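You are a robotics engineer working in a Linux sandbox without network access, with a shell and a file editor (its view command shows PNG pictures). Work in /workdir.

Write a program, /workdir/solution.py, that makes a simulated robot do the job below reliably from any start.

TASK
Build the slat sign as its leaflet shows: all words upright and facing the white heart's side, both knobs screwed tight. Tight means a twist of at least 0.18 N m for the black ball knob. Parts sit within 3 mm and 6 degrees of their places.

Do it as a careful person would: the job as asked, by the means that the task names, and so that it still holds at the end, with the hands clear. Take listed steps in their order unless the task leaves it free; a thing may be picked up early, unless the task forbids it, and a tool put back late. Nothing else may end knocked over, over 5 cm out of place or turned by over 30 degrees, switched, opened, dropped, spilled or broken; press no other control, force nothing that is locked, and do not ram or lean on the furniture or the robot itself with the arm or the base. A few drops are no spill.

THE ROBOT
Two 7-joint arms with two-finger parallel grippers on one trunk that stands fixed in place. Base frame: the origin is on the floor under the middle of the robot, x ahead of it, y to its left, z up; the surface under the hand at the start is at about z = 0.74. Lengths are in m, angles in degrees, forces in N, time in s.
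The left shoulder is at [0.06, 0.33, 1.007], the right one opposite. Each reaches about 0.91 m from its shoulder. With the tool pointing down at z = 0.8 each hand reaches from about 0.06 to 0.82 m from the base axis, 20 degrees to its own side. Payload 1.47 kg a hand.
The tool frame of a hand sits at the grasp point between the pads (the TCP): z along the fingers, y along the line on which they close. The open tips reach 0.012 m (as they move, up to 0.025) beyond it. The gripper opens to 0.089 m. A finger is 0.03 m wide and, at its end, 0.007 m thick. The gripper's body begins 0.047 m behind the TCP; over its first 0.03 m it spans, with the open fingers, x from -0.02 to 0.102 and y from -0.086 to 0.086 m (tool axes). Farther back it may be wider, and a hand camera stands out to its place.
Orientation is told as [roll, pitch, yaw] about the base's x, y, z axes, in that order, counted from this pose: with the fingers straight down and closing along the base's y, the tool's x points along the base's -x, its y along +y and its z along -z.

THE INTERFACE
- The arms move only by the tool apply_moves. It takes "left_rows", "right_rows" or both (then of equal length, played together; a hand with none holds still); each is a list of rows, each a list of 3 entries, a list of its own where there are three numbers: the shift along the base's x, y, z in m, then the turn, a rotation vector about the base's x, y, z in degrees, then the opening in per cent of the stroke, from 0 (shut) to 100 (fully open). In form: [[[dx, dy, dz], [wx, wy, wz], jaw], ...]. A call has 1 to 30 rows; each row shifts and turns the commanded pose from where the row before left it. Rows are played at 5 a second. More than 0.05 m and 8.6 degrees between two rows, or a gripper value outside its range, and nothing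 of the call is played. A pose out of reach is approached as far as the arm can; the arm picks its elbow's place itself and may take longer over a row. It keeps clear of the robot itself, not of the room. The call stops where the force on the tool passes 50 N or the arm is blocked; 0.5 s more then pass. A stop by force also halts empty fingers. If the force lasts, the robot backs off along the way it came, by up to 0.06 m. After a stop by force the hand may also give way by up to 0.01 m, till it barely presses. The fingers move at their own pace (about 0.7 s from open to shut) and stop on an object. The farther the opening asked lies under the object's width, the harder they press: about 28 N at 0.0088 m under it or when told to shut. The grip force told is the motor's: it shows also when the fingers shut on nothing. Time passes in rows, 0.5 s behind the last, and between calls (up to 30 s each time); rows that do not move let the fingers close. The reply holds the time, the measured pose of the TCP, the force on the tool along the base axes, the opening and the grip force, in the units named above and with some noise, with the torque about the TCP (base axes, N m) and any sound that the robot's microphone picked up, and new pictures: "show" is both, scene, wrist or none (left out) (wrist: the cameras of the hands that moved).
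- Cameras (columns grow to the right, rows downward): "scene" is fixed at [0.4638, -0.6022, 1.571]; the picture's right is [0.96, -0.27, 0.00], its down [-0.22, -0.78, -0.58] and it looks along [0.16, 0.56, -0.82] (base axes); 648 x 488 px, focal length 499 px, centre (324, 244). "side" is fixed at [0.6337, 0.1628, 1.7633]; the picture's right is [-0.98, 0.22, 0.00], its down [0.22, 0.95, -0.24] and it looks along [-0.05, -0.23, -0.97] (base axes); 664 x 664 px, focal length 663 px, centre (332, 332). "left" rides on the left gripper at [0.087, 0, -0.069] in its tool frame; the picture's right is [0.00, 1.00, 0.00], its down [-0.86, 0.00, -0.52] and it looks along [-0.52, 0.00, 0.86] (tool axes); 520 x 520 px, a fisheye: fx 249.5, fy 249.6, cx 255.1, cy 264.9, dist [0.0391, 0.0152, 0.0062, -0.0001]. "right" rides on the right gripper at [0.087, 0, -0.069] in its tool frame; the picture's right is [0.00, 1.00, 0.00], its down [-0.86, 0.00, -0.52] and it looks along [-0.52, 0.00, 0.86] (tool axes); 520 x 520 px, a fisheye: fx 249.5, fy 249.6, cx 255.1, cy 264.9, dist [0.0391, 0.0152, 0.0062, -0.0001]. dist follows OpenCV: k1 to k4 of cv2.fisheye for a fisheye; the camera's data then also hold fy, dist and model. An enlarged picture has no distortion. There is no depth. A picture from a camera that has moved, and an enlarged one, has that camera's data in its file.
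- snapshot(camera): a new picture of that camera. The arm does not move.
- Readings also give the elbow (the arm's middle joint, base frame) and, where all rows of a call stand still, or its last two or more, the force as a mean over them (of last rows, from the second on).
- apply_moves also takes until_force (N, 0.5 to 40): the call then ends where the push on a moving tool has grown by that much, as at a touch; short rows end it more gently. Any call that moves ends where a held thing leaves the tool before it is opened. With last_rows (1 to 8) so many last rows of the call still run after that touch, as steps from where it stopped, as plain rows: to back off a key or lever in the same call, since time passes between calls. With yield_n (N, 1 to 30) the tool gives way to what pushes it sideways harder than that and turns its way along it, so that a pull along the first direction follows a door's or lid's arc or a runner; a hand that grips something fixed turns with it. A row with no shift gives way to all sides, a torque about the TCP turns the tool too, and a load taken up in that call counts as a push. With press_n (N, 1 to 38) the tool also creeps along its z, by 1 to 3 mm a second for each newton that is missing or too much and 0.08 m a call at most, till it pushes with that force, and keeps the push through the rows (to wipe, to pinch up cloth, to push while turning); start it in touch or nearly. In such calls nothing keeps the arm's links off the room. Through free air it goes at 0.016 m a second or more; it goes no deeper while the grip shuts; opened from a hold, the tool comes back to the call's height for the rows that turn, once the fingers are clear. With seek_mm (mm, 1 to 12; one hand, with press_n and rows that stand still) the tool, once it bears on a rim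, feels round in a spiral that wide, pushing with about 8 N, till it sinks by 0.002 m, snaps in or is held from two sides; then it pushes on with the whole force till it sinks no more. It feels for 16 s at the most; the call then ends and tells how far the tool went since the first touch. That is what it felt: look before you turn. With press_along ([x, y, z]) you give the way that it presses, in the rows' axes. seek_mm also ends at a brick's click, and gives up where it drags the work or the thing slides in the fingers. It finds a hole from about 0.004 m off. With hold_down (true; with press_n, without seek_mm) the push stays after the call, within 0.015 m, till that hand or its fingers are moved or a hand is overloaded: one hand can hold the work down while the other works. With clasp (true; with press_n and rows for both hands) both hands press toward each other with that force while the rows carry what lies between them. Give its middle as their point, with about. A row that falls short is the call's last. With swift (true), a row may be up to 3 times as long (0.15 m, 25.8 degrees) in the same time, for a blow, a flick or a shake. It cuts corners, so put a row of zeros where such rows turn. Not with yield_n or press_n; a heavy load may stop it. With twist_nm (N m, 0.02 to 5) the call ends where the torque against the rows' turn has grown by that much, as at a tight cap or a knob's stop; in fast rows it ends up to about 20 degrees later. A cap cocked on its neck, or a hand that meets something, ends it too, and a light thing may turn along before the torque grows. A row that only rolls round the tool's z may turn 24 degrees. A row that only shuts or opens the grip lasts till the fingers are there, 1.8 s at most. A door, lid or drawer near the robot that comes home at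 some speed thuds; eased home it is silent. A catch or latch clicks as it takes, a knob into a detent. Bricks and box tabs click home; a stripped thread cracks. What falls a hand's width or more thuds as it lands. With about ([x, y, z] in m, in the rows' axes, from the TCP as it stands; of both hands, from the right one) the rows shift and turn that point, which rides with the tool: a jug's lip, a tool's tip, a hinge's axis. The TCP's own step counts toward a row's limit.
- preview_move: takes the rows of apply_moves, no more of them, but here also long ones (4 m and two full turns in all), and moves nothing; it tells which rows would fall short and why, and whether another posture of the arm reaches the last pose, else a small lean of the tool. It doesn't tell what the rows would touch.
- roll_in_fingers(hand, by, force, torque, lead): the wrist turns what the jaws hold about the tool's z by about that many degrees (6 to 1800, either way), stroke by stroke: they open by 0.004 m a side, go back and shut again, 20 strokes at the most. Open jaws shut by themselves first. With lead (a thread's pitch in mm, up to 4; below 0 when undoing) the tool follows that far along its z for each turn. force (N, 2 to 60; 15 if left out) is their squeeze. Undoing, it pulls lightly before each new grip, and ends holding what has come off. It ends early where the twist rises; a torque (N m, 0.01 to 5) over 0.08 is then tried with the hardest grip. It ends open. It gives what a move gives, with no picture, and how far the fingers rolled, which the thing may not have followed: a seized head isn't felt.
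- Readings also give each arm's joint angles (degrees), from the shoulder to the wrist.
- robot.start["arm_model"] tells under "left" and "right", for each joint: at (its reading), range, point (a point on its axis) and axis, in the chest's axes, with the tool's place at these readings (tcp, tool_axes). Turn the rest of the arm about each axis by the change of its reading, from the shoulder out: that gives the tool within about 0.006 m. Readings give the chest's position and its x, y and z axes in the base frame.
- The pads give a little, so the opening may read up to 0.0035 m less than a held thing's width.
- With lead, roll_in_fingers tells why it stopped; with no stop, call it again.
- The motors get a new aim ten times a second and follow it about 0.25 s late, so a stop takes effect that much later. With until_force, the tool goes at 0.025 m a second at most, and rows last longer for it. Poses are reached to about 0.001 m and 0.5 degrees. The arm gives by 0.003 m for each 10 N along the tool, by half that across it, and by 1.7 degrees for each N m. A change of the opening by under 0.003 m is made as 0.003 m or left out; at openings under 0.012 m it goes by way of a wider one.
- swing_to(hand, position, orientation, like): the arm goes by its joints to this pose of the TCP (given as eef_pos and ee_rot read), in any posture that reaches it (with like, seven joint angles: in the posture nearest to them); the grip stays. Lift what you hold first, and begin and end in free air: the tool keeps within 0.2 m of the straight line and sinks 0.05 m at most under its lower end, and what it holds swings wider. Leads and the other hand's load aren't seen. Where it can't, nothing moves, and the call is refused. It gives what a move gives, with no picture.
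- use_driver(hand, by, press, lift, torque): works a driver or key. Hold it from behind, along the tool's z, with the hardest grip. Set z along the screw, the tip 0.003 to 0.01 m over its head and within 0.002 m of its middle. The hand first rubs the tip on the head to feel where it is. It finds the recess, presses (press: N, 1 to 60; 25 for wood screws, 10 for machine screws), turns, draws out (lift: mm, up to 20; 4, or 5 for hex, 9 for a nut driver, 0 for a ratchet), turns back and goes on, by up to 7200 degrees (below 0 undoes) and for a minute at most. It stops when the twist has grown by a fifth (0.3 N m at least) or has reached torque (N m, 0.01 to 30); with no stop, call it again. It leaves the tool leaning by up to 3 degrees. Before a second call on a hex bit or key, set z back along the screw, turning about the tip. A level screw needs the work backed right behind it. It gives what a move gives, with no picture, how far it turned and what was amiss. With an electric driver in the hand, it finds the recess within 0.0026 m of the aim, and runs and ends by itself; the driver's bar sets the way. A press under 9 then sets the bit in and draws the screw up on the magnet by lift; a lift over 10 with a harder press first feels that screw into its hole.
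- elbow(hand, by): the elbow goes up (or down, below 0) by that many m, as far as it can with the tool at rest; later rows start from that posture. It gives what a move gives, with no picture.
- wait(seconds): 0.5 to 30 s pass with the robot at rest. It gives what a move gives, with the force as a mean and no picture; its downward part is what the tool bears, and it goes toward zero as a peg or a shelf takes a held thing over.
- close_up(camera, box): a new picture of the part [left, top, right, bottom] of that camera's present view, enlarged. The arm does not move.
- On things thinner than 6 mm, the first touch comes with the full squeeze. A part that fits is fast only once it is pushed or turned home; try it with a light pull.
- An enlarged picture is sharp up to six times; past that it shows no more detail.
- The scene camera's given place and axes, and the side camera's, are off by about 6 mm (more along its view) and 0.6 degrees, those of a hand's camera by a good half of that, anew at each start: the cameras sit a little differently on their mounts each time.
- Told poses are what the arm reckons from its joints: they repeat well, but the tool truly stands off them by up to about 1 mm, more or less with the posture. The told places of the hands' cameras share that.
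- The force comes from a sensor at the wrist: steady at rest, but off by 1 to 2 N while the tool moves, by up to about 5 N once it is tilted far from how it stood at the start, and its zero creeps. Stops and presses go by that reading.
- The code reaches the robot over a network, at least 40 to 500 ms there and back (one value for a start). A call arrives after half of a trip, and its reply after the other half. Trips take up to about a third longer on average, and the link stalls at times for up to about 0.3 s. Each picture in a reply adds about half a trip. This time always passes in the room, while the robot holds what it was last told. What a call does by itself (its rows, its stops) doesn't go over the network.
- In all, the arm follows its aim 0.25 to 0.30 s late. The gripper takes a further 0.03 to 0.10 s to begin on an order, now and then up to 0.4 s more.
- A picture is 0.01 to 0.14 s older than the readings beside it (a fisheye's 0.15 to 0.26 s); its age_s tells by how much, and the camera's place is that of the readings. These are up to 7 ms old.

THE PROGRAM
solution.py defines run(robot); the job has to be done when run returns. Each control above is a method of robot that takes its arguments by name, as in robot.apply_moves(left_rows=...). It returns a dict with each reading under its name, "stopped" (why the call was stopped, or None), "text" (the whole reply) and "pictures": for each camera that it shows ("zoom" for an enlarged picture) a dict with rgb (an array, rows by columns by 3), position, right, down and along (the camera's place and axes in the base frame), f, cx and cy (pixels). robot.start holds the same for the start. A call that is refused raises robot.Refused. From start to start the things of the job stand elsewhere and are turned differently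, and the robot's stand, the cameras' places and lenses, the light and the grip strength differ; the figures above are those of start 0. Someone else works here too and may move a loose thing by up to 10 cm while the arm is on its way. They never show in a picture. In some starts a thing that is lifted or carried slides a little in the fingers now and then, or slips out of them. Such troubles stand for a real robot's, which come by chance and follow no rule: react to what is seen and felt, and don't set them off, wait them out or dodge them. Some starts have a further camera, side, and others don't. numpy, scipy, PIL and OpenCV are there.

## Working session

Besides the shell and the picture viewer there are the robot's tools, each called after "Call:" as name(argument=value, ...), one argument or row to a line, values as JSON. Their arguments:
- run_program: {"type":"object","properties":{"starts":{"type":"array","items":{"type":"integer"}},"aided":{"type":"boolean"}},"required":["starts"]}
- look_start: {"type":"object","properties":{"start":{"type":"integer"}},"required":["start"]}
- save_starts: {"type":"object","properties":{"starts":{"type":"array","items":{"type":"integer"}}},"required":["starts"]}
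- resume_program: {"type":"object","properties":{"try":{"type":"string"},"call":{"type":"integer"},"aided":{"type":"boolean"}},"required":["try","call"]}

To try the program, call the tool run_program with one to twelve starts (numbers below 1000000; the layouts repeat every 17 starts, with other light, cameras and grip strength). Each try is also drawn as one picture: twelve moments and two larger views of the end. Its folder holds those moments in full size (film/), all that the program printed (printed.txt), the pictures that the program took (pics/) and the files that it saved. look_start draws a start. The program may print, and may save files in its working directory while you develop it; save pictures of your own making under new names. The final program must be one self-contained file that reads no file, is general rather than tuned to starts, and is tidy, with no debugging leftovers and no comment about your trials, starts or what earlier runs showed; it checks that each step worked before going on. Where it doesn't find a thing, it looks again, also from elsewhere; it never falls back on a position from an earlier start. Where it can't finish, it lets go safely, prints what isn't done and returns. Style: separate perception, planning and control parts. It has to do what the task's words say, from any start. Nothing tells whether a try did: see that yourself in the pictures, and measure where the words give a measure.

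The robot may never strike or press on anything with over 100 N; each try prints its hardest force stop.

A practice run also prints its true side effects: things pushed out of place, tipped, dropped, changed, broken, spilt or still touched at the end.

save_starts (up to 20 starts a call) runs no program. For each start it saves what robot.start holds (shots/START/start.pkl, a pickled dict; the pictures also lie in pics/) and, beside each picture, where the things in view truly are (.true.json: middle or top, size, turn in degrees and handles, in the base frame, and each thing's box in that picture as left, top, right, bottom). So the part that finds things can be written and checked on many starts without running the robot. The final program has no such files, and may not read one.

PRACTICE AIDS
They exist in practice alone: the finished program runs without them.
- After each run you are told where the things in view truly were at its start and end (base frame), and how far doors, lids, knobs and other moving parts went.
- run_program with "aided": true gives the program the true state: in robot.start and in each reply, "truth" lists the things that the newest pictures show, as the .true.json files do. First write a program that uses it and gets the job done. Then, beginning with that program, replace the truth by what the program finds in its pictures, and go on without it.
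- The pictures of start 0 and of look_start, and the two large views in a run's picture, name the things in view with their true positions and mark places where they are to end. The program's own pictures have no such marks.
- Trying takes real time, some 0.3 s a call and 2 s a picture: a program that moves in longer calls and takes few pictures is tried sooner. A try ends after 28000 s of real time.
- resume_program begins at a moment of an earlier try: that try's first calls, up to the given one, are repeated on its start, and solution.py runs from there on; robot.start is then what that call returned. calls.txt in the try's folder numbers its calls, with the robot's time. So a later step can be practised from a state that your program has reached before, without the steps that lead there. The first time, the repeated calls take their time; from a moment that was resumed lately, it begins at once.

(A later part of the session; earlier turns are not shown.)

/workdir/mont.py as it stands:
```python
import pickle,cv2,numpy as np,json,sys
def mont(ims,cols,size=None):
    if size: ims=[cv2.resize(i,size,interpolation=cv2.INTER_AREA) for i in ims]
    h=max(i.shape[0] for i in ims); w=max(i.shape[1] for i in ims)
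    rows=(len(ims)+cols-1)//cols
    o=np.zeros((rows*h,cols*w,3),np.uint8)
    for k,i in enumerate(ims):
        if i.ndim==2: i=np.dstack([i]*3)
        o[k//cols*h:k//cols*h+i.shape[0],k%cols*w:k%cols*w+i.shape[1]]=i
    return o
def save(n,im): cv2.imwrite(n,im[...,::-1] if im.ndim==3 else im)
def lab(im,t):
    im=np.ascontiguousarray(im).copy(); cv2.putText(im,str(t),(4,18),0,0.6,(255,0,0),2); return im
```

View /workdir/v/sc0.png

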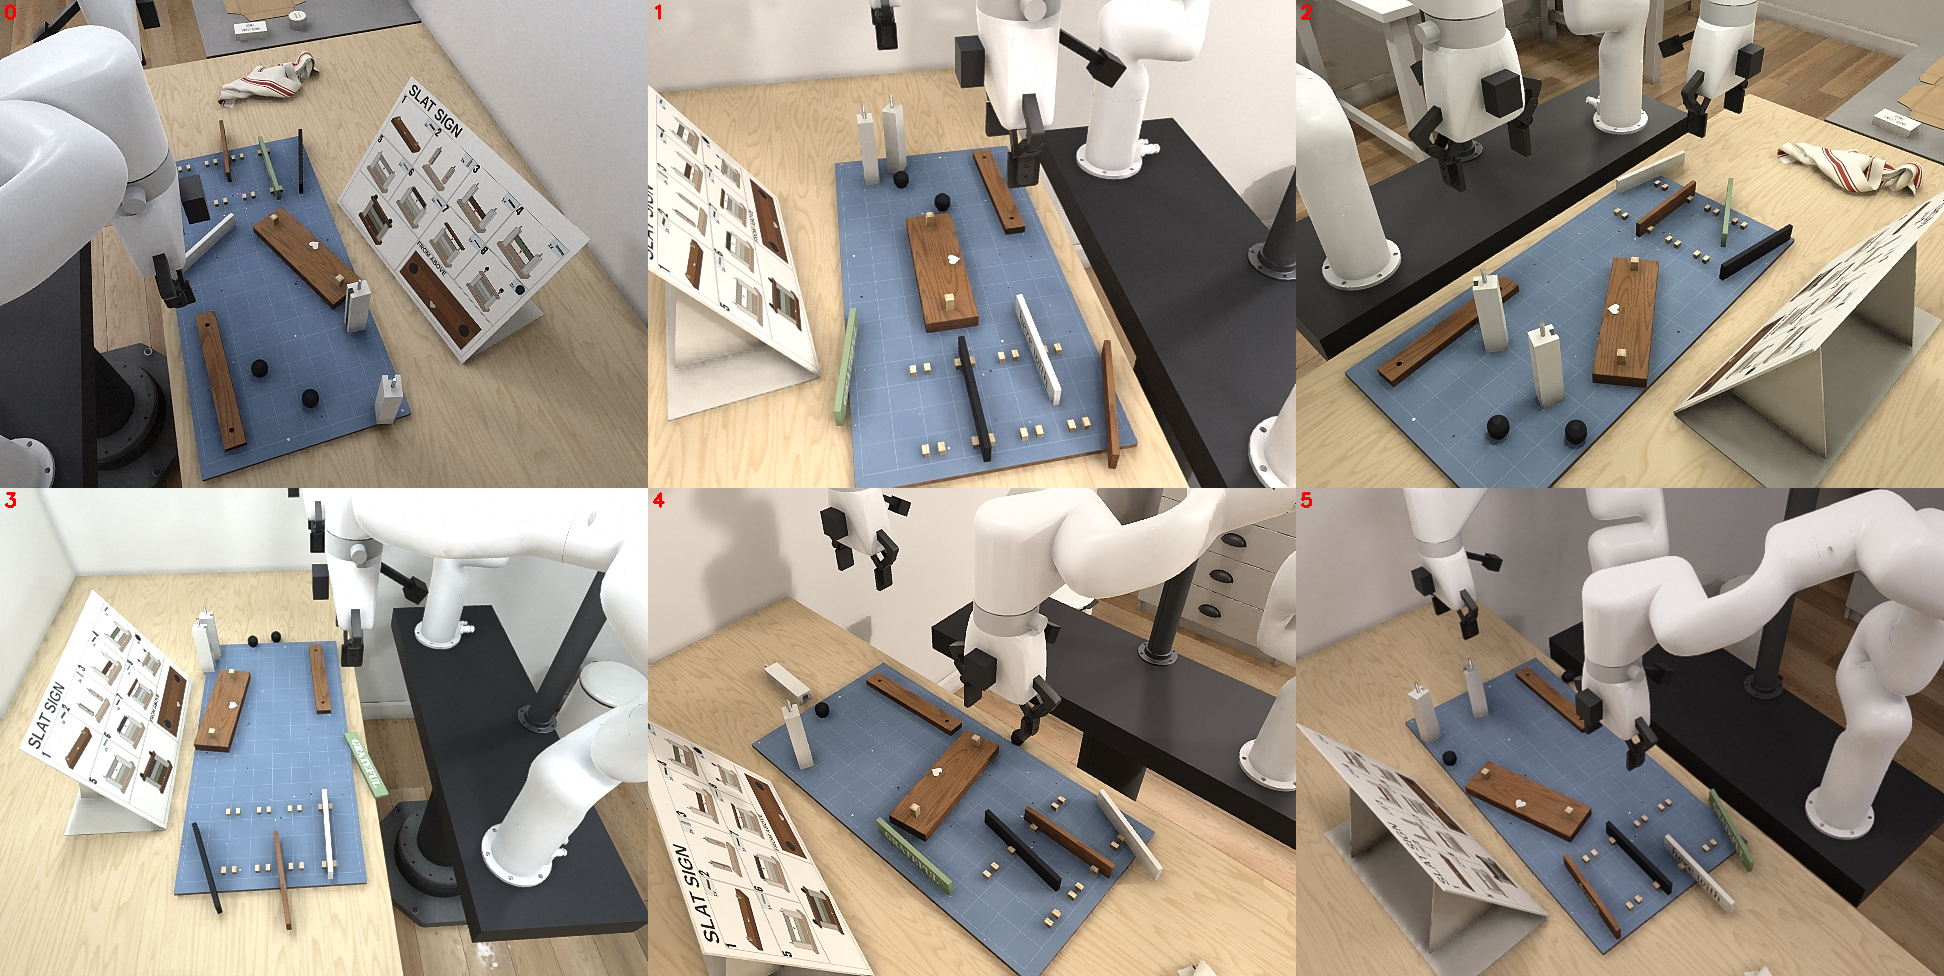

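View /workdir/v/sc1.png

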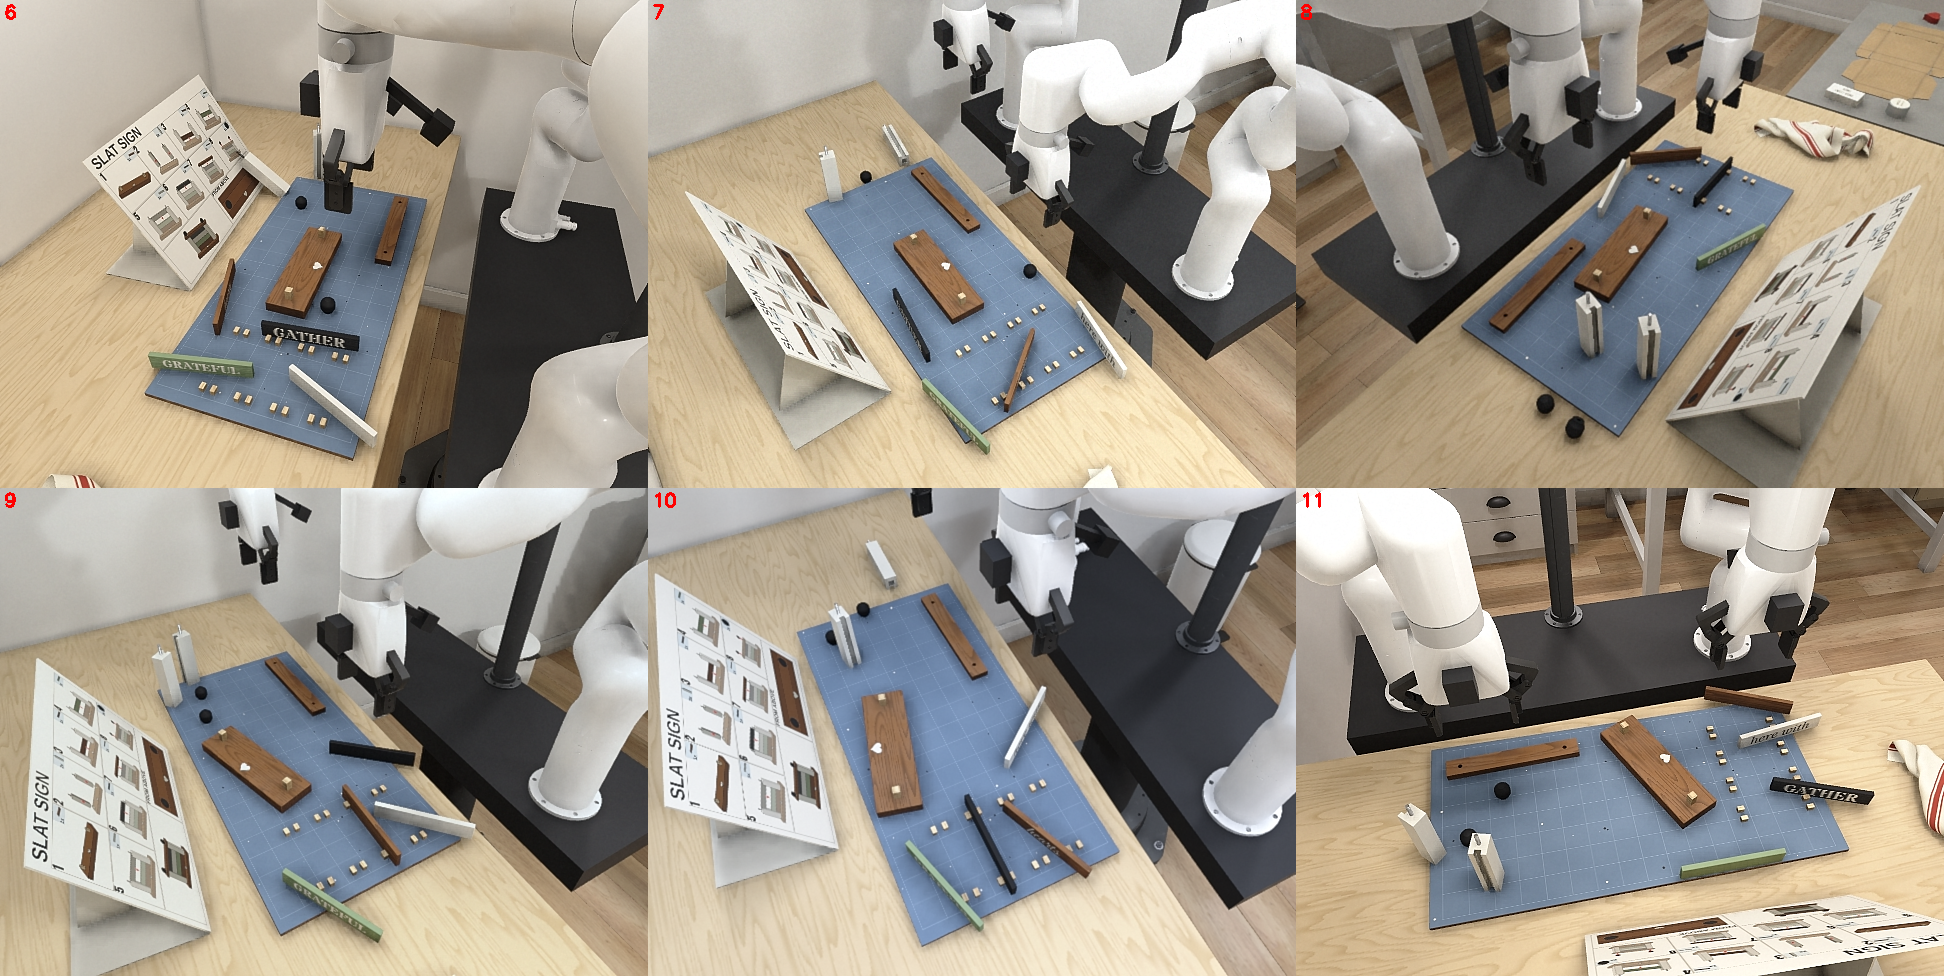

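View /workdir/v/sc2.png

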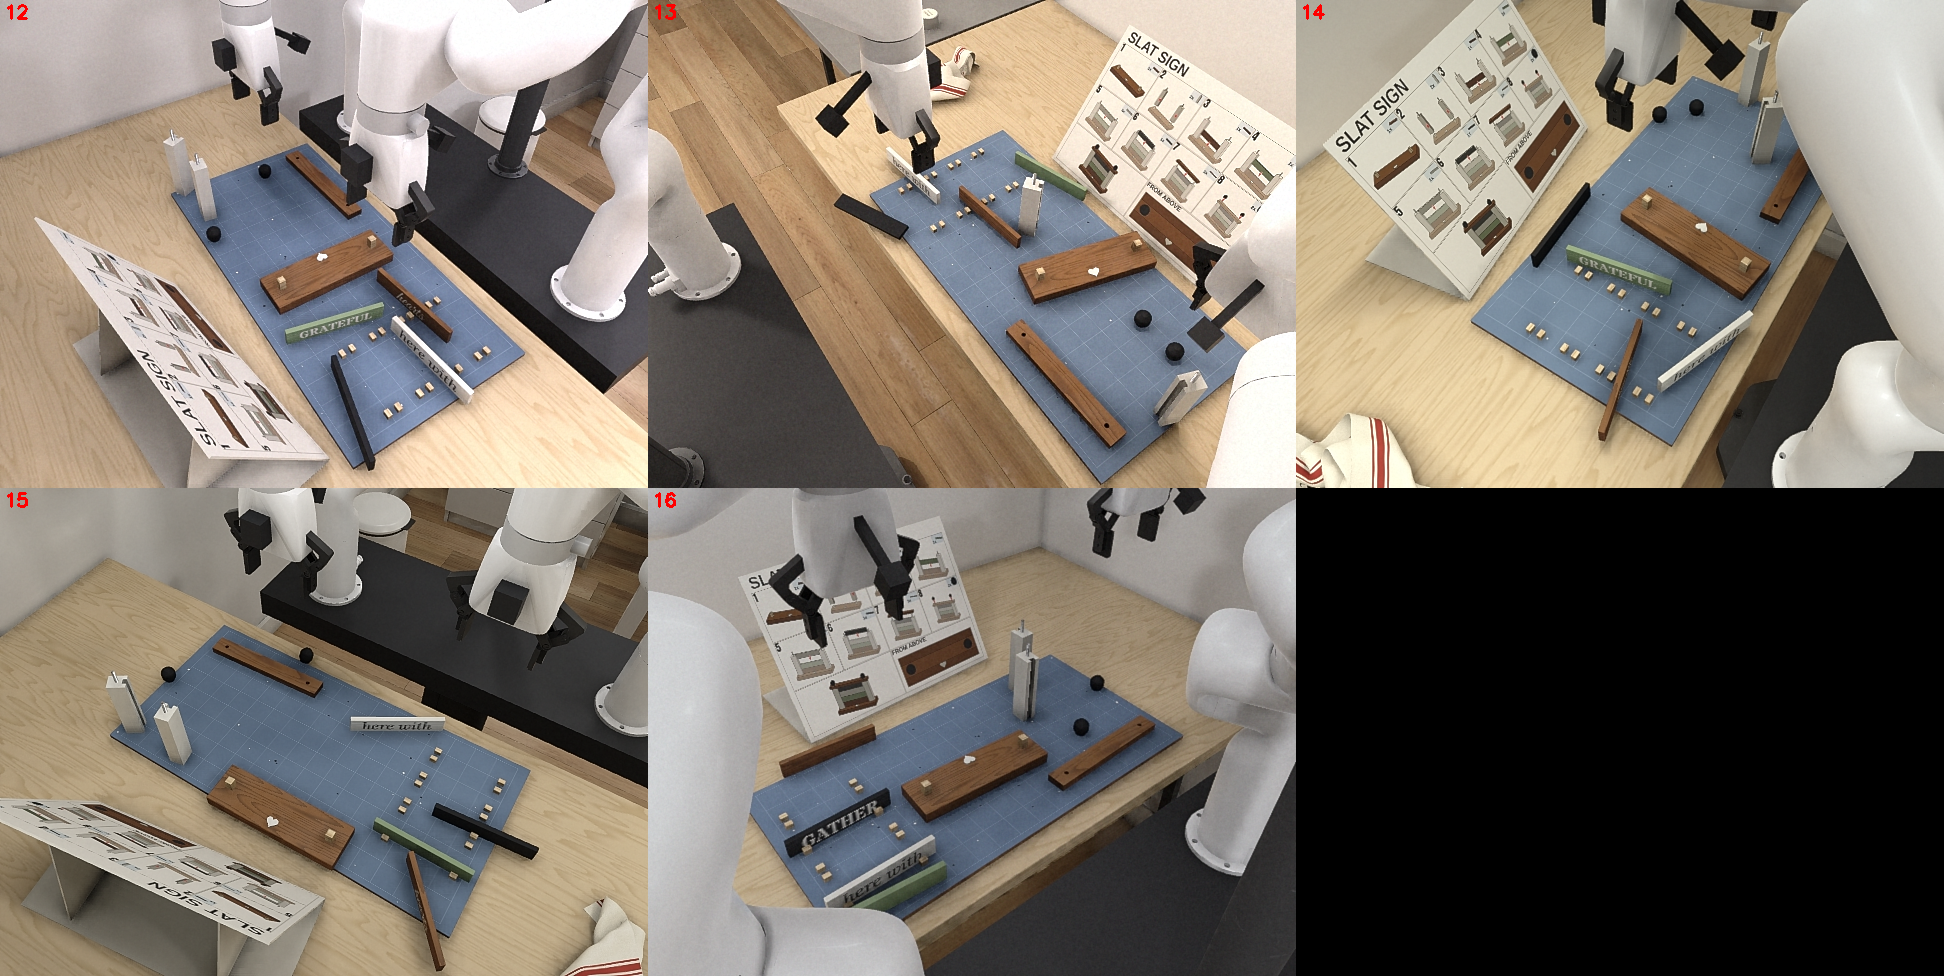

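Call:
look_start(
  start=1,
)

```text
time: 0.0
left_eef_pos: [0.3779, 0.1026, 1.076]
left_ee_rot: [0.1, 0.1, 0.0]
left_wrist_force: [0.0, 0.0, 0.0]
left_moment: [0.0, 0.0, 0.0]
left_grip_width: 0.0887
left_grip_force: 0.0
left_joint angles: [41.1, -17.0, -4.6, 116.3, -1.4, 80.7, -143.1]
left_elbow: [0.036, 0.3569, 1.303]
right_eef_pos: [0.4717, -0.3489, 1.0285]
right_ee_rot: [0.0, 0.2, -0.1]
right_wrist_force: [0.0, 0.0, 0.0]
right_moment: [0.0, 0.0, 0.0]
right_grip_width: 0.0887
right_grip_force: 0.0
right_joint angles: [68.4, -28.7, -58.5, 119.0, -24.7, 78.3, -161.2]
right_elbow: [0.0589, -0.4549, 1.2772]
chest position: [0.0001, 0.0001, 1.0068]
chest axes: [[1.0, 0.0004, 0.0], [-0.0004, 1.0, 0.0], [0.0, 0.0, 1.0]]
pictures: runs/002_start1/pics/000_scene.png, runs/002_start1/pics/000_right.png, runs/002_start1/pics/000_left.png, runs/002_start1/pics/000_side.png
```

View /workdir/runs/002_start1/pics/000_side.png

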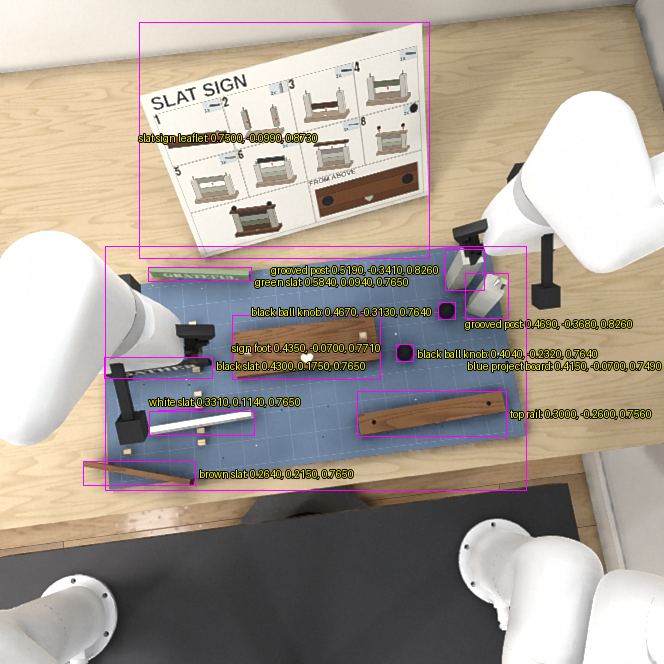

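Call:
save_starts(
  starts=[17,18,19,20,21,22,23,24,25,26,27,28,29,30,31,32,33],
)

```text
shots/17: start.pkl, pics/000_scene.true.json, pics/000_right.true.json, pics/000_left.true.json, pics/000_side.true.json
shots/18: start.pkl, pics/000_scene.true.json, pics/000_right.true.json, pics/000_left.true.json, pics/000_side.true.json
shots/19: start.pkl, pics/000_scene.true.json, pics/000_right.true.json, pics/000_left.true.json, pics/000_side.true.json
shots/20: start.pkl, pics/000_scene.true.json, pics/000_right.true.json, pics/000_left.true.json, pics/000_side.true.json
shots/21: start.pkl, pics/000_scene.true.json, pics/000_right.true.json, pics/000_left.true.json, pics/000_side.true.json
shots/22: start.pkl, pics/000_scene.true.json, pics/000_right.true.json, pics/000_left.true.json, pics/000_side.true.json
shots/23: start.pkl, pics/000_scene.true.json, pics/000_right.true.json, pics/000_left.true.json, pics/000_side.true.json
shots/24: start.pkl, pics/000_scene.true.json, pics/000_right.true.json, pics/000_left.true.json, pics/000_side.true.json
shots/25: start.pkl, pics/000_scene.true.json, pics/000_right.true.json, pics/000_left.true.json, pics/000_side.true.json
shots/26: start.pkl, pics/000_scene.true.json, pics/000_right.true.json, pics/000_left.true.json, pics/000_side.true.json
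shots/27: start.pkl, pics/000_scene.true.json, pics/000_right.true.json, pics/000_left.true.json, pics/000_side.true.json
shots/28: start.pkl, pics/000_scene.true.json, pics/000_right.true.json, pics/000_left.true.json, pics/000_side.true.json
shots/29: start.pkl, pics/000_scene.true.json, pics/000_right.true.json, pics/000_left.true.json, pics/000_side.true.json
shots/30: start.pkl, pics/000_scene.true.json, pics/000_right.true.json, pics/000_left.true.json, pics/000_side.true.json
shots/31: start.pkl, pics/000_scene.true.json, pics/000_right.true.json, pics/000_left.true.json, pics/000_side.true.json
shots/32: start.pkl, pics/000_scene.true.json, pics/000_right.true.json, pics/000_left.true.json, pics/000_side.true.json
shots/33: start.pkl, pics/000_scene.true.json, pics/000_right.true.json, pics/000_left.true.json, pics/000_side.true.json
```

```bash
cd /workdir && cat >> mont.py <<'E'
def truth0(i):
    import glob
    T={}
    for f in glob.glob(f'/workdir/shots/{i}/pics/000_*.true.json'):
        for t in json.load(open(f))['things']:
            T[(t['name'],tuple(t['centre']))]=t
    return T
E
python3 -c "
from mont import *
for i in range(17):
    a=truth0(i); b=truth0(i+17)
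    s=pickle.load(open(f'shots/{i+17}/start.pkl','rb'))
    s0=pickle.load(open(f'shots/{i}/start.pkl','rb'))
    print(i,set(a)^set(b),list(s['pictures']),s['pictures']['scene']['position'],s0['pictures']['scene']['position'],s['left_eef_pos'],s0['left_eef_pos'], [(t['centre'],t['yaw']) for t in {**a,**b}.values() if 'leaf' in t['name']])
"
cat > solution.py <<'E'
import numpy as np, json
def run(robot):
    print(json.dumps(robot.start.get('truth')))
    for box in ([130,20,440,270],[140,60,290,210],[290,30,440,180],[160,140,310,270],[290,110,440,260],[225,290,385,400],[430,230,530,330]):
        r=robot.close_up(camera='side',box=box)
        p=r['pictures']['zoom']
        print({a:(b if a!='rgb' else b.shape) for a,b in p.items()}, r['text'][:300])
    r=robot.close_up(camera='left',box=[160,160,360,360])
    p=r['pictures']['zoom']
    print({a:(b if a!='rgb' else b.shape) for a,b in p.items()}, r['text'], list(r))
    r=robot.close_up(camera='left',box=[60,60,460,460])
    p=r['pictures']['zoom']
    print({a:(b if a!='rgb' else b.shape) for a,b in p.items()}, r['text'])
    r=robot.snapshot(camera='left')
    print(list(r),r['text'])
    r=robot.preview_move(left_rows=[[[0.6,0,0],[0,0,0],100]])
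    print(r)
    r=robot.preview_move(left_rows=[[[0.,0,0],[0,0,-200],100]])
    print(r)
    r=robot.preview_move(left_rows=[[[0.,0,0],[0,0,200],100]])
    print(r)
E
```

```text
0 {('slat sign leaflet', (0.836, -0.124, 0.873))} ['scene', 'right', 'left', 'side'] [0.8095 0.4264 1.6067] [ 0.4638 -0.6022  1.571 ] [0.362, 0.1493, 1.0821] [0.3818, 0.0872, 1.0992] [([0.836, -0.124, 0.873], -76.0)]
1 set() ['scene', 'right', 'left', 'side'] [0.8699 0.2795 1.6118] [0.5314 0.6545 1.4358] [0.3749, 0.1148, 1.0928] [0.3779, 0.1026, 1.076] [([0.75, -0.099, 0.873], -80.0)]
2 set() ['scene', 'right', 'left', 'side'] [0.8828 0.1234 1.6438] [ 0.889  -0.6034  1.4529] [0.385, 0.0751, 1.0962] [0.4499, 0.1075, 0.9916] [([0.739, -0.002, 0.873], -92.0)]
3 {('slat sign leaflet', (0.815, 0.03, 0.873))} ['scene', 'right', 'left', 'side'] [-0.0932 -0.4202  1.4997] [0.4512 0.69   1.5429] [0.4472, 0.1187, 1.004] [0.3709, 0.1244, 1.0983] [([0.815, 0.03, 0.873], -90.0)]
4 {('slat sign leaflet', (0.857, -0.167, 0.873))} ['scene', 'right', 'left', 'side'] [0.9676 0.2381 1.6793] [0.9899 0.3803 1.566 ] [0.4601, 0.0472, 1.0448] [0.5254, 0.0327, 1.0237] [([0.857, -0.167, 0.873], -106.0)]
5 set() ['scene', 'right', 'left', 'side'] [0.7742 0.257  1.6168] [0.8896 0.6501 1.7725] [0.4465, 0.1195, 1.0266] [0.446, 0.1232, 1.0394] [([0.719, -0.057, 0.873], -86.0)]
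6 {('black ball knob', (0.411, 0.073, 0.764)), ('black slat', (0.417, 0.154, 0.765)), ('grooved post', (0.695, -0.266, 0.798)), ('grooved post', (0.694, -0.266, 0.798)), ('black slat', (0.417, 0.153, 0.765)), ('slat sign leaflet', (0.788, -0.1, 0.873)), ('black ball knob', (0.411, 0.074, 0.764))} ['scene', 'right', 'left', 'side'] [0.8003 0.6485 1.3538] [0.2232 0.6518 1.408 ] [0.4086, 0.2167, 1.0628] [0.3497, 0.1765, 1.1014] [([0.788, -0.1, 0.873], -87.0)]
7 set() ['scene', 'right', 'left', 'side'] [0.8097 0.4977 1.6801] [0.97   0.8151 1.8273] [0.4127, 0.2099, 1.0956] [0.4236, 0.1857, 1.0329] []
8 set() ['scene', 'right', 'left', 'side'] [ 0.9043 -0.3025  1.602 ] [ 0.7647 -0.6589  1.4836] [0.3876, 0.0551, 1.1026] [0.4559, 0.0801, 0.9983] [([0.732, -0.142, 0.873], -92.0)]
9 set() ['scene', 'right', 'left', 'side'] [0.3791 0.7231 1.4638] [0.7396 0.6532 1.4411] [0.4483, 0.1144, 1.0252] [0.4231, 0.1884, 1.0261] [([0.798, 0.052, 0.873], -96.0)]
10 set() ['scene', 'right', 'left', 'side'] [0.9466 0.2096 1.6385] [0.638  0.5199 1.5886] [0.442, 0.1374, 1.0559] [0.3788, 0.1008, 1.1002] []
11 {('slat sign leaflet', (0.741, 0.115, 0.873)), ('grooved post', (0.517, -0.211, 0.826)), ('slat sign leaflet', (0.741, 0.114, 0.873)), ('tea towel', (0.558, 0.593, 0.757)), ('grooved post', (0.517, -0.212, 0.826))} ['scene', 'right', 'left', 'side'] [0.1793 1.011  1.6448] [ 0.9172 -0.1038  1.5909] [0.4562, 0.2296, 0.9976] [0.4208, 0.1946, 1.0739] [([0.741, 0.115, 0.873], -94.0), ([0.741, 0.114, 0.873], -94.0)]
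12 set() ['scene', 'right', 'left', 'side'] [0.8832 0.5342 1.3918] [0.7752 0.5397 1.4764] [0.4441, 0.2277, 1.0352] [0.4321, 0.1649, 1.0068] [([0.731, 0.115, 0.873], -83.0)]
13 set() ['scene', 'right', 'left', 'side'] [0.1626 0.663  1.4083] [ 0.1206 -0.4285  1.587 ] [0.4489, 0.1117, 1.0176] [0.3793, 0.0999, 1.0605] []
14 set() ['scene', 'right', 'left', 'side'] [0.9206 0.3055 1.5934] [0.1513 0.658  1.5369] [0.4265, 0.1814, 1.0147] [0.4303, 0.1697, 1.0751] [([0.733, 0.172, 0.873], -81.0)]
15 {('tea towel', (0.608, 0.443, 0.757))} ['scene', 'right', 'left', 'side'] [0.8238 0.4902 1.4431] [0.9337 0.1838 1.5944] [0.4374, 0.1517, 1.0225] [0.3773, 0.1051, 1.0739] []
16 {('slat sign leaflet', (0.745, -0.133, 0.873))} ['scene', 'right', 'left', 'side'] [ 0.7035 -0.61    1.5244] [-0.1782  0.3228  1.4413] [0.4537, 0.0906, 1.0383] [0.3864, 0.0664, 1.1011] [([0.745, -0.133, 0.873], -86.0)]
```

Call:
run_program(
  starts=[1],
  aided=true,
)

```text
start 1: the program ran to its end; ended at 1 s after 13 calls; force stops 0; side effects: none; picture: runs/004_start1/film.png
truly, at the start (base frame, m): sign foot middle [0.435, -0.07, 0.771], turned -90.0 degrees; grooved post middle [0.519, -0.341, 0.826], turned -89.0 degrees; grooved post middle [0.469, -0.368, 0.826], turned -118.0 degrees; brown slat middle [0.264, 0.215, 0.765], turned -107.0 degrees; green slat middle [0.584, 0.094, 0.765], turned -100.0 degrees; white slat middle [0.331, 0.114, 0.765], turned 92.0 degrees; black slat middle [0.43, 0.175, 0.765], turned -90.0 degrees; top rail middle [0.3, -0.26, 0.756], turned -88.0 degrees; black ball knob middle [0.404, -0.232, 0.764], turned -151.0 degrees; black ball knob middle [0.467, -0.313, 0.764], turned 170.0 degrees; blue project board middle [0.415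, -0.07, 0.749], turned -90.0 degrees; slat sign leaflet middle [0.75, -0.099, 0.873], turned -80.0 degrees
truly, at the end (base frame, m): sign foot middle [0.435, -0.07, 0.771], turned -90.0 degrees; grooved post middle [0.519, -0.341, 0.826], turned -89.0 degrees; grooved post middle [0.469, -0.368, 0.826], turned -118.0 degrees; brown slat middle [0.264, 0.215, 0.765], turned -107.0 degrees; green slat middle [0.584, 0.094, 0.765], turned -100.0 degrees; white slat middle [0.331, 0.114, 0.765], turned 92.0 degrees; black slat middle [0.43, 0.175, 0.765], turned -90.0 degrees; top rail middle [0.3, -0.26, 0.756], turned -88.0 degrees; black ball knob middle [0.404, -0.232, 0.764], turned -151.0 degrees; black ball knob middle [0.467, -0.313, 0.764], turned 170.0 degrees; blue project board middle [0.415, -0.07, 0.749], turned -90.0 degrees; slat sign leaflet middle [0.75, -0.099, 0.873], turned -80.0 degrees
.0, 'tilt': 0, 'foot_top_z': [0.749, 0.763]}, {'name': 'black ball knob', 'centre': [0.404, -0.232, 0.764], 'size': [0.028, 0.028, 0.03], 'yaw': -151.0, 'tilt': 0, 'foot_top_z': [0.749, 0.779]}, {'name': 'black ball knob', 'centre': [0.467, -0.313, 0.764], 'size': [0.028, 0.028, 0.03], 'yaw': 170.0, 'tilt': 0, 'foot_top_z': [0.749, 0.779]}, {'name': 'blue project board', 'centre': [0.415, -0.07, 0.749], 'size': [0.68, 0.34, 0.019], 'yaw': -90.0, 'tilt': 0, 'foot_top_z': [0.74, 0.759]}, {'name': 'slat sign leaflet', 'centre': [0.75, -0.099, 0.873], 'size': [0.42, 0.193, 0.265], 'yaw': -80.0, 'tilt': 0, 'foot_top_z': [0.74, 1.005]}], 'pictures': {}}
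{'stopped': None, 'text': 'every row is in reach', 'every row is in reach': '', 'truth': [{'name': 'sign foot', 'centre': [0.435, -0.07, 0.771], 'size': [0.24, 0.076, 0.044], 'yaw': -90.0, 'tilt': 0, 'foot_top_z': [0.749, 0.793]}, {'name': 'grooved post', 'centre': [0.519, -0.341, 0.826], 'size': [0.032, 0.026, 0.154], 'yaw': -89.0, 'tilt': 0, 'foot_top_z': [0.749, 0.903]}, {'name': 'grooved post', 'centre': [0.469, -0.368, 0.826], 'size': [0.032, 0.026, 0.154], 'yaw': -118.0, 'tilt': 0, 'foot_top_z': [0.749, 0.903]}, {'name': 'brown slat', 'centre': [0.264, 0.215, 0.765], 'size': [0.171, 0.009, 0.032], 'yaw': -107.0, 'tilt': 0, 'foot_top_z': [0.749, 0.781]}, {'name': 'green slat', 'centre': [0.584, 0.094, 0.765], 'size': [0.171, 0.009, 0.032], 'yaw': -100.0, 'tilt': 0, 'foot_top_z': [0.749, 0.781]}, {'name': 'white slat', 'centre': [0.331, 0.114, 0.765], 'size': [0.171, 0.009, 0.032], 'yaw': 92.0, 'tilt': 0, 'foot_top_z': [0.749, 0.781]}, {'name': 'black slat', 'centre': [0.43, 0.175, 0.765], 'size': [0.171, 0.009, 0.032], 'yaw': -90.0, 'tilt': 0, 'foot_top_z': [0.749, 0.781]}, {'name': 'top rail', 'centre': [0.3, -0.26, 0.756], 'size': [0.24, 0.034, 0.014], 'yaw': -88.0, 'tilt': 0, 'foot_top_z': [0.749, 0.763]}, {'name': 'black ball knob', 'centre': [0.404, -0.232, 0.764], 'size': [0.028, 0.028, 0.03], 'yaw': -151.0, 'tilt': 0, 'foot_top_z': [0.749, 0.779]}, {'name': 'black ball knob', 'centre': [0.467, -0.313, 0.764], 'size': [0.028, 0.028, 0.03], 'yaw': 170.0, 'tilt': 0, 'foot_top_z': [0.749, 0.779]}, {'name': 'blue project board', 'centre': [0.415, -0.07, 0.749], 'size': [0.68, 0.34, 0.019], 'yaw': -90.0, 'tilt': 0, 'foot_top_z': [0.74, 0.759]}, {'name': 'slat sign leaflet', 'centre': [0.75, -0.099, 0.873], 'size': [0.42, 0.193, 0.265], 'yaw': -80.0, 'tilt': 0, 'foot_top_z':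 [0.74, 1.005]}], 'pictures': {}}
```

```bash
cd /workdir && ls -R runs/004_start1; sed -e "s/'truth': \[.*//" runs/004_start1/printed.txt | cut -c1-700 | tail -n +2; cat runs/004_start1/calls.txt
```

```text
runs/004_start1:
calls.txt
film
film.png
pics
printed.txt
solution.py

runs/004_start1/film:
00_0s.png
01_0s.png
02_0s.png
03_0s.png
04_0s.png
05_0s.png
06_1s.png
07_1s.png
08_1s.png
09_1s.png
10_1s.png
11_1s.png

runs/004_start1/pics:
000_left.json
000_left.png
000_right.json
000_right.png
000_scene.json
000_scene.png
000_side.json
000_side.png
001_zoom.json
001_zoom.png
002_zoom.json
002_zoom.png
003_zoom.json
003_zoom.png
004_zoom.json
004_zoom.png
005_zoom.json
005_zoom.png
006_zoom.json
006_zoom.png
007_zoom.json
007_zoom.png
008_zoom.json
008_zoom.png
009_zoom.json
009_zoom.png
010_left.json
010_left.png
{'position': array([ 0.2022, -0.093 ,  1.778 ]), 'right': array([-0.1259, -0.992 ,  0.    ]), 'down': array([-0.962 ,  0.1221, -0.2442]), 'along': array([ 0.2423, -0.0308, -0.9697]), 'f': 1336.6, 'cx': 432.7, 'cy': 711.1, 'age_s': 0.045, 'rgb': (664, 664, 3)} 2.14 times; it has an f, cx and cy of its own
{'position': array([ 0.2022, -0.093 ,  1.778 ]), 'right': array([-0.1259, -0.992 ,  0.    ]), 'down': array([-0.962 ,  0.1221, -0.2442]), 'along': array([ 0.2423, -0.0308, -0.9697]), 'f': 2762.4, 'cx': 849.9, 'cy': 1204.1, 'age_s': 0.045, 'rgb': (664, 664, 3)} 4.43 times; it has an f, cx and cy of its own
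{'position': array([ 0.2022, -0.093 ,  1.778 ]), 'right': array([-0.1259, -0.992 ,  0.    ]), 'down': array([-0.962 ,  0.1221, -0.2442]), 'along': array([ 0.2423, -0.0308, -0.9697]), 'f': 2762.4, 'cx': 185.9, 'cy': 1336.9, 'age_s': 0.025, 'rgb': (664, 664, 3)} 4.43 times; it has an f, cx and cy of its own
{'position': array([ 0.2022, -0.093 ,  1.778 ]), 'right': array([-0.1259, -0.992 ,  0.    ]), 'down': array([-0.962 ,  0.1221, -0.2442]), 'along': array([ 0.2423, -0.0308, -0.9697]), 'f': 2762.4, 'cx': 761.4, 'cy': 894.2, 'age_s': 0.038, 'rgb': (664, 664, 3)} 4.43 times; it has an f, cx and cy of its own
{'position': array([ 0.2022, -0.093 ,  1.778 ]), 'right': array([-0.1259, -0.992 ,  0.    ]), 'down': array([-0.962 ,  0.1221, -0.2442]), 'along': array([ 0.2423, -0.0308, -0.9697]), 'f': 2762.4, 'cx': 185.9, 'cy': 982.7, 'age_s': 0.034, 'rgb': (664, 664, 3)} 4.43 times; it has an f, cx and cy of its own
{'position': array([ 0.2022, -0.093 ,  1.778 ]), 'right': array([-0.1259, -0.992 ,  0.    ]), 'down': array([-0.962 ,  0.1221, -0.2442]), 'along': array([ 0.2423, -0.0308, -0.9697]), 'f': 2589.7, 'cx': 444.1, 'cy': 278.1, 'age_s': 0.047, 'rgb': (664, 664, 3)} 4.15 times; it has an f, cx and cy of its own
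{'position': array([ 0.2022, -0.093 ,  1.778 ]), 'right': array([-0.1259, -0.992 ,  0.    ]), 'down': array([-0.962 ,  0.1221, -0.2442]), 'along': array([ 0.2423, -0.0308, -0.9697]), 'f': 4143.6, 'cx': -650.7, 'cy': 677.3, 'age_s': 0.027, 'rgb': (664, 664, 3)} 6.64 times; it has an f, cx and cy of its own
{'position': array([0.292 , 0.102 , 1.1454]), 'right': array([2.0e-04, 1.0e+00, 1.3e-03]), 'down': array([ 8.559e-01, -8.000e-04,  5.171e-01]), 'along': array([ 0.5171,  0.0011, -0.8559]), 'f': 584.8, 'cx': 245.7, 'cy': 273.9, 'age_s': 0.155, 'rgb': (520, 520, 3)} 2.34 times; it has an f, cx and cy of its own ['stopped', 'text', '2.34 times; it has an f, cx and cy of its own', 'truth', 'pictures']
{'position': array([0.292 , 0.102 , 1.1454]), 'right': array([2.0e-04, 1.0e+00, 1.3e-03]), 'down': array([ 8.559e-01, -8.000e-04,  5.171e-01]), 'along': array([ 0.5171,  0.0011, -0.8559]), 'f': 204.2, 'cx': 250.1, 'cy': 269.5, 'age_s': 0.158, 'rgb': (520, 520, 3)} 0.82 times; it has an f, cx and cy of its own
['stopped', 'text', 'taken', 'truth', 'pictures'] taken
{'stopped': None, 'text': 'left hand would fall short: row 1 (row 1: the arm is stretched; short by 0.317 m and 0.0 degrees; no clear posture reaches the last pose from here)', 'left hand would fall short': 'row 1 (row 1: the arm is stretched; short by 0.317 m and 0.0 degrees; no clear posture reaches the last pose from here)', 
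{'stopped': None, 'text': 'left hand would fall short: row 1 (row 1: joint 1, 7 at its end (1 is at the shoulder); short by 0.001 m and 101.0 degrees; another posture of the arm reaches the last pose)', 'left hand would fall short': 'row 1 (row 1: joint 1, 7 at its end (1 is at the shoulder); short by 0.001 m and 101.0 degrees; another posture of the arm reaches the last pose)', 
{'stopped': None, 'text': 'every row is in reach', 'every row is in reach': '', 
1 0.1 s close_up
2 0.2 s close_up
3 0.2 s close_up
4 0.3 s close_up
5 0.5 s close_up
6 0.5 s close_up
7 0.6 s close_up
8 0.7 s close_up
9 0.8 s close_up
10 0.8 s snapshot
11 0.9 s preview_move
12 1.0 s preview_move
13 1.0 s preview_move
```

```bash
cd /workdir && cat >> mont.py <<'E'
def rd(f): return cv2.imread(f)[...,::-1]
E
python3 -c "
from mont import *
save('v/a.png',mont([rd(f'runs/004_start1/pics/00{i}_zoom.png') for i in (2,3,6,4,5,7)],3))"
```

```text
(no output)
```

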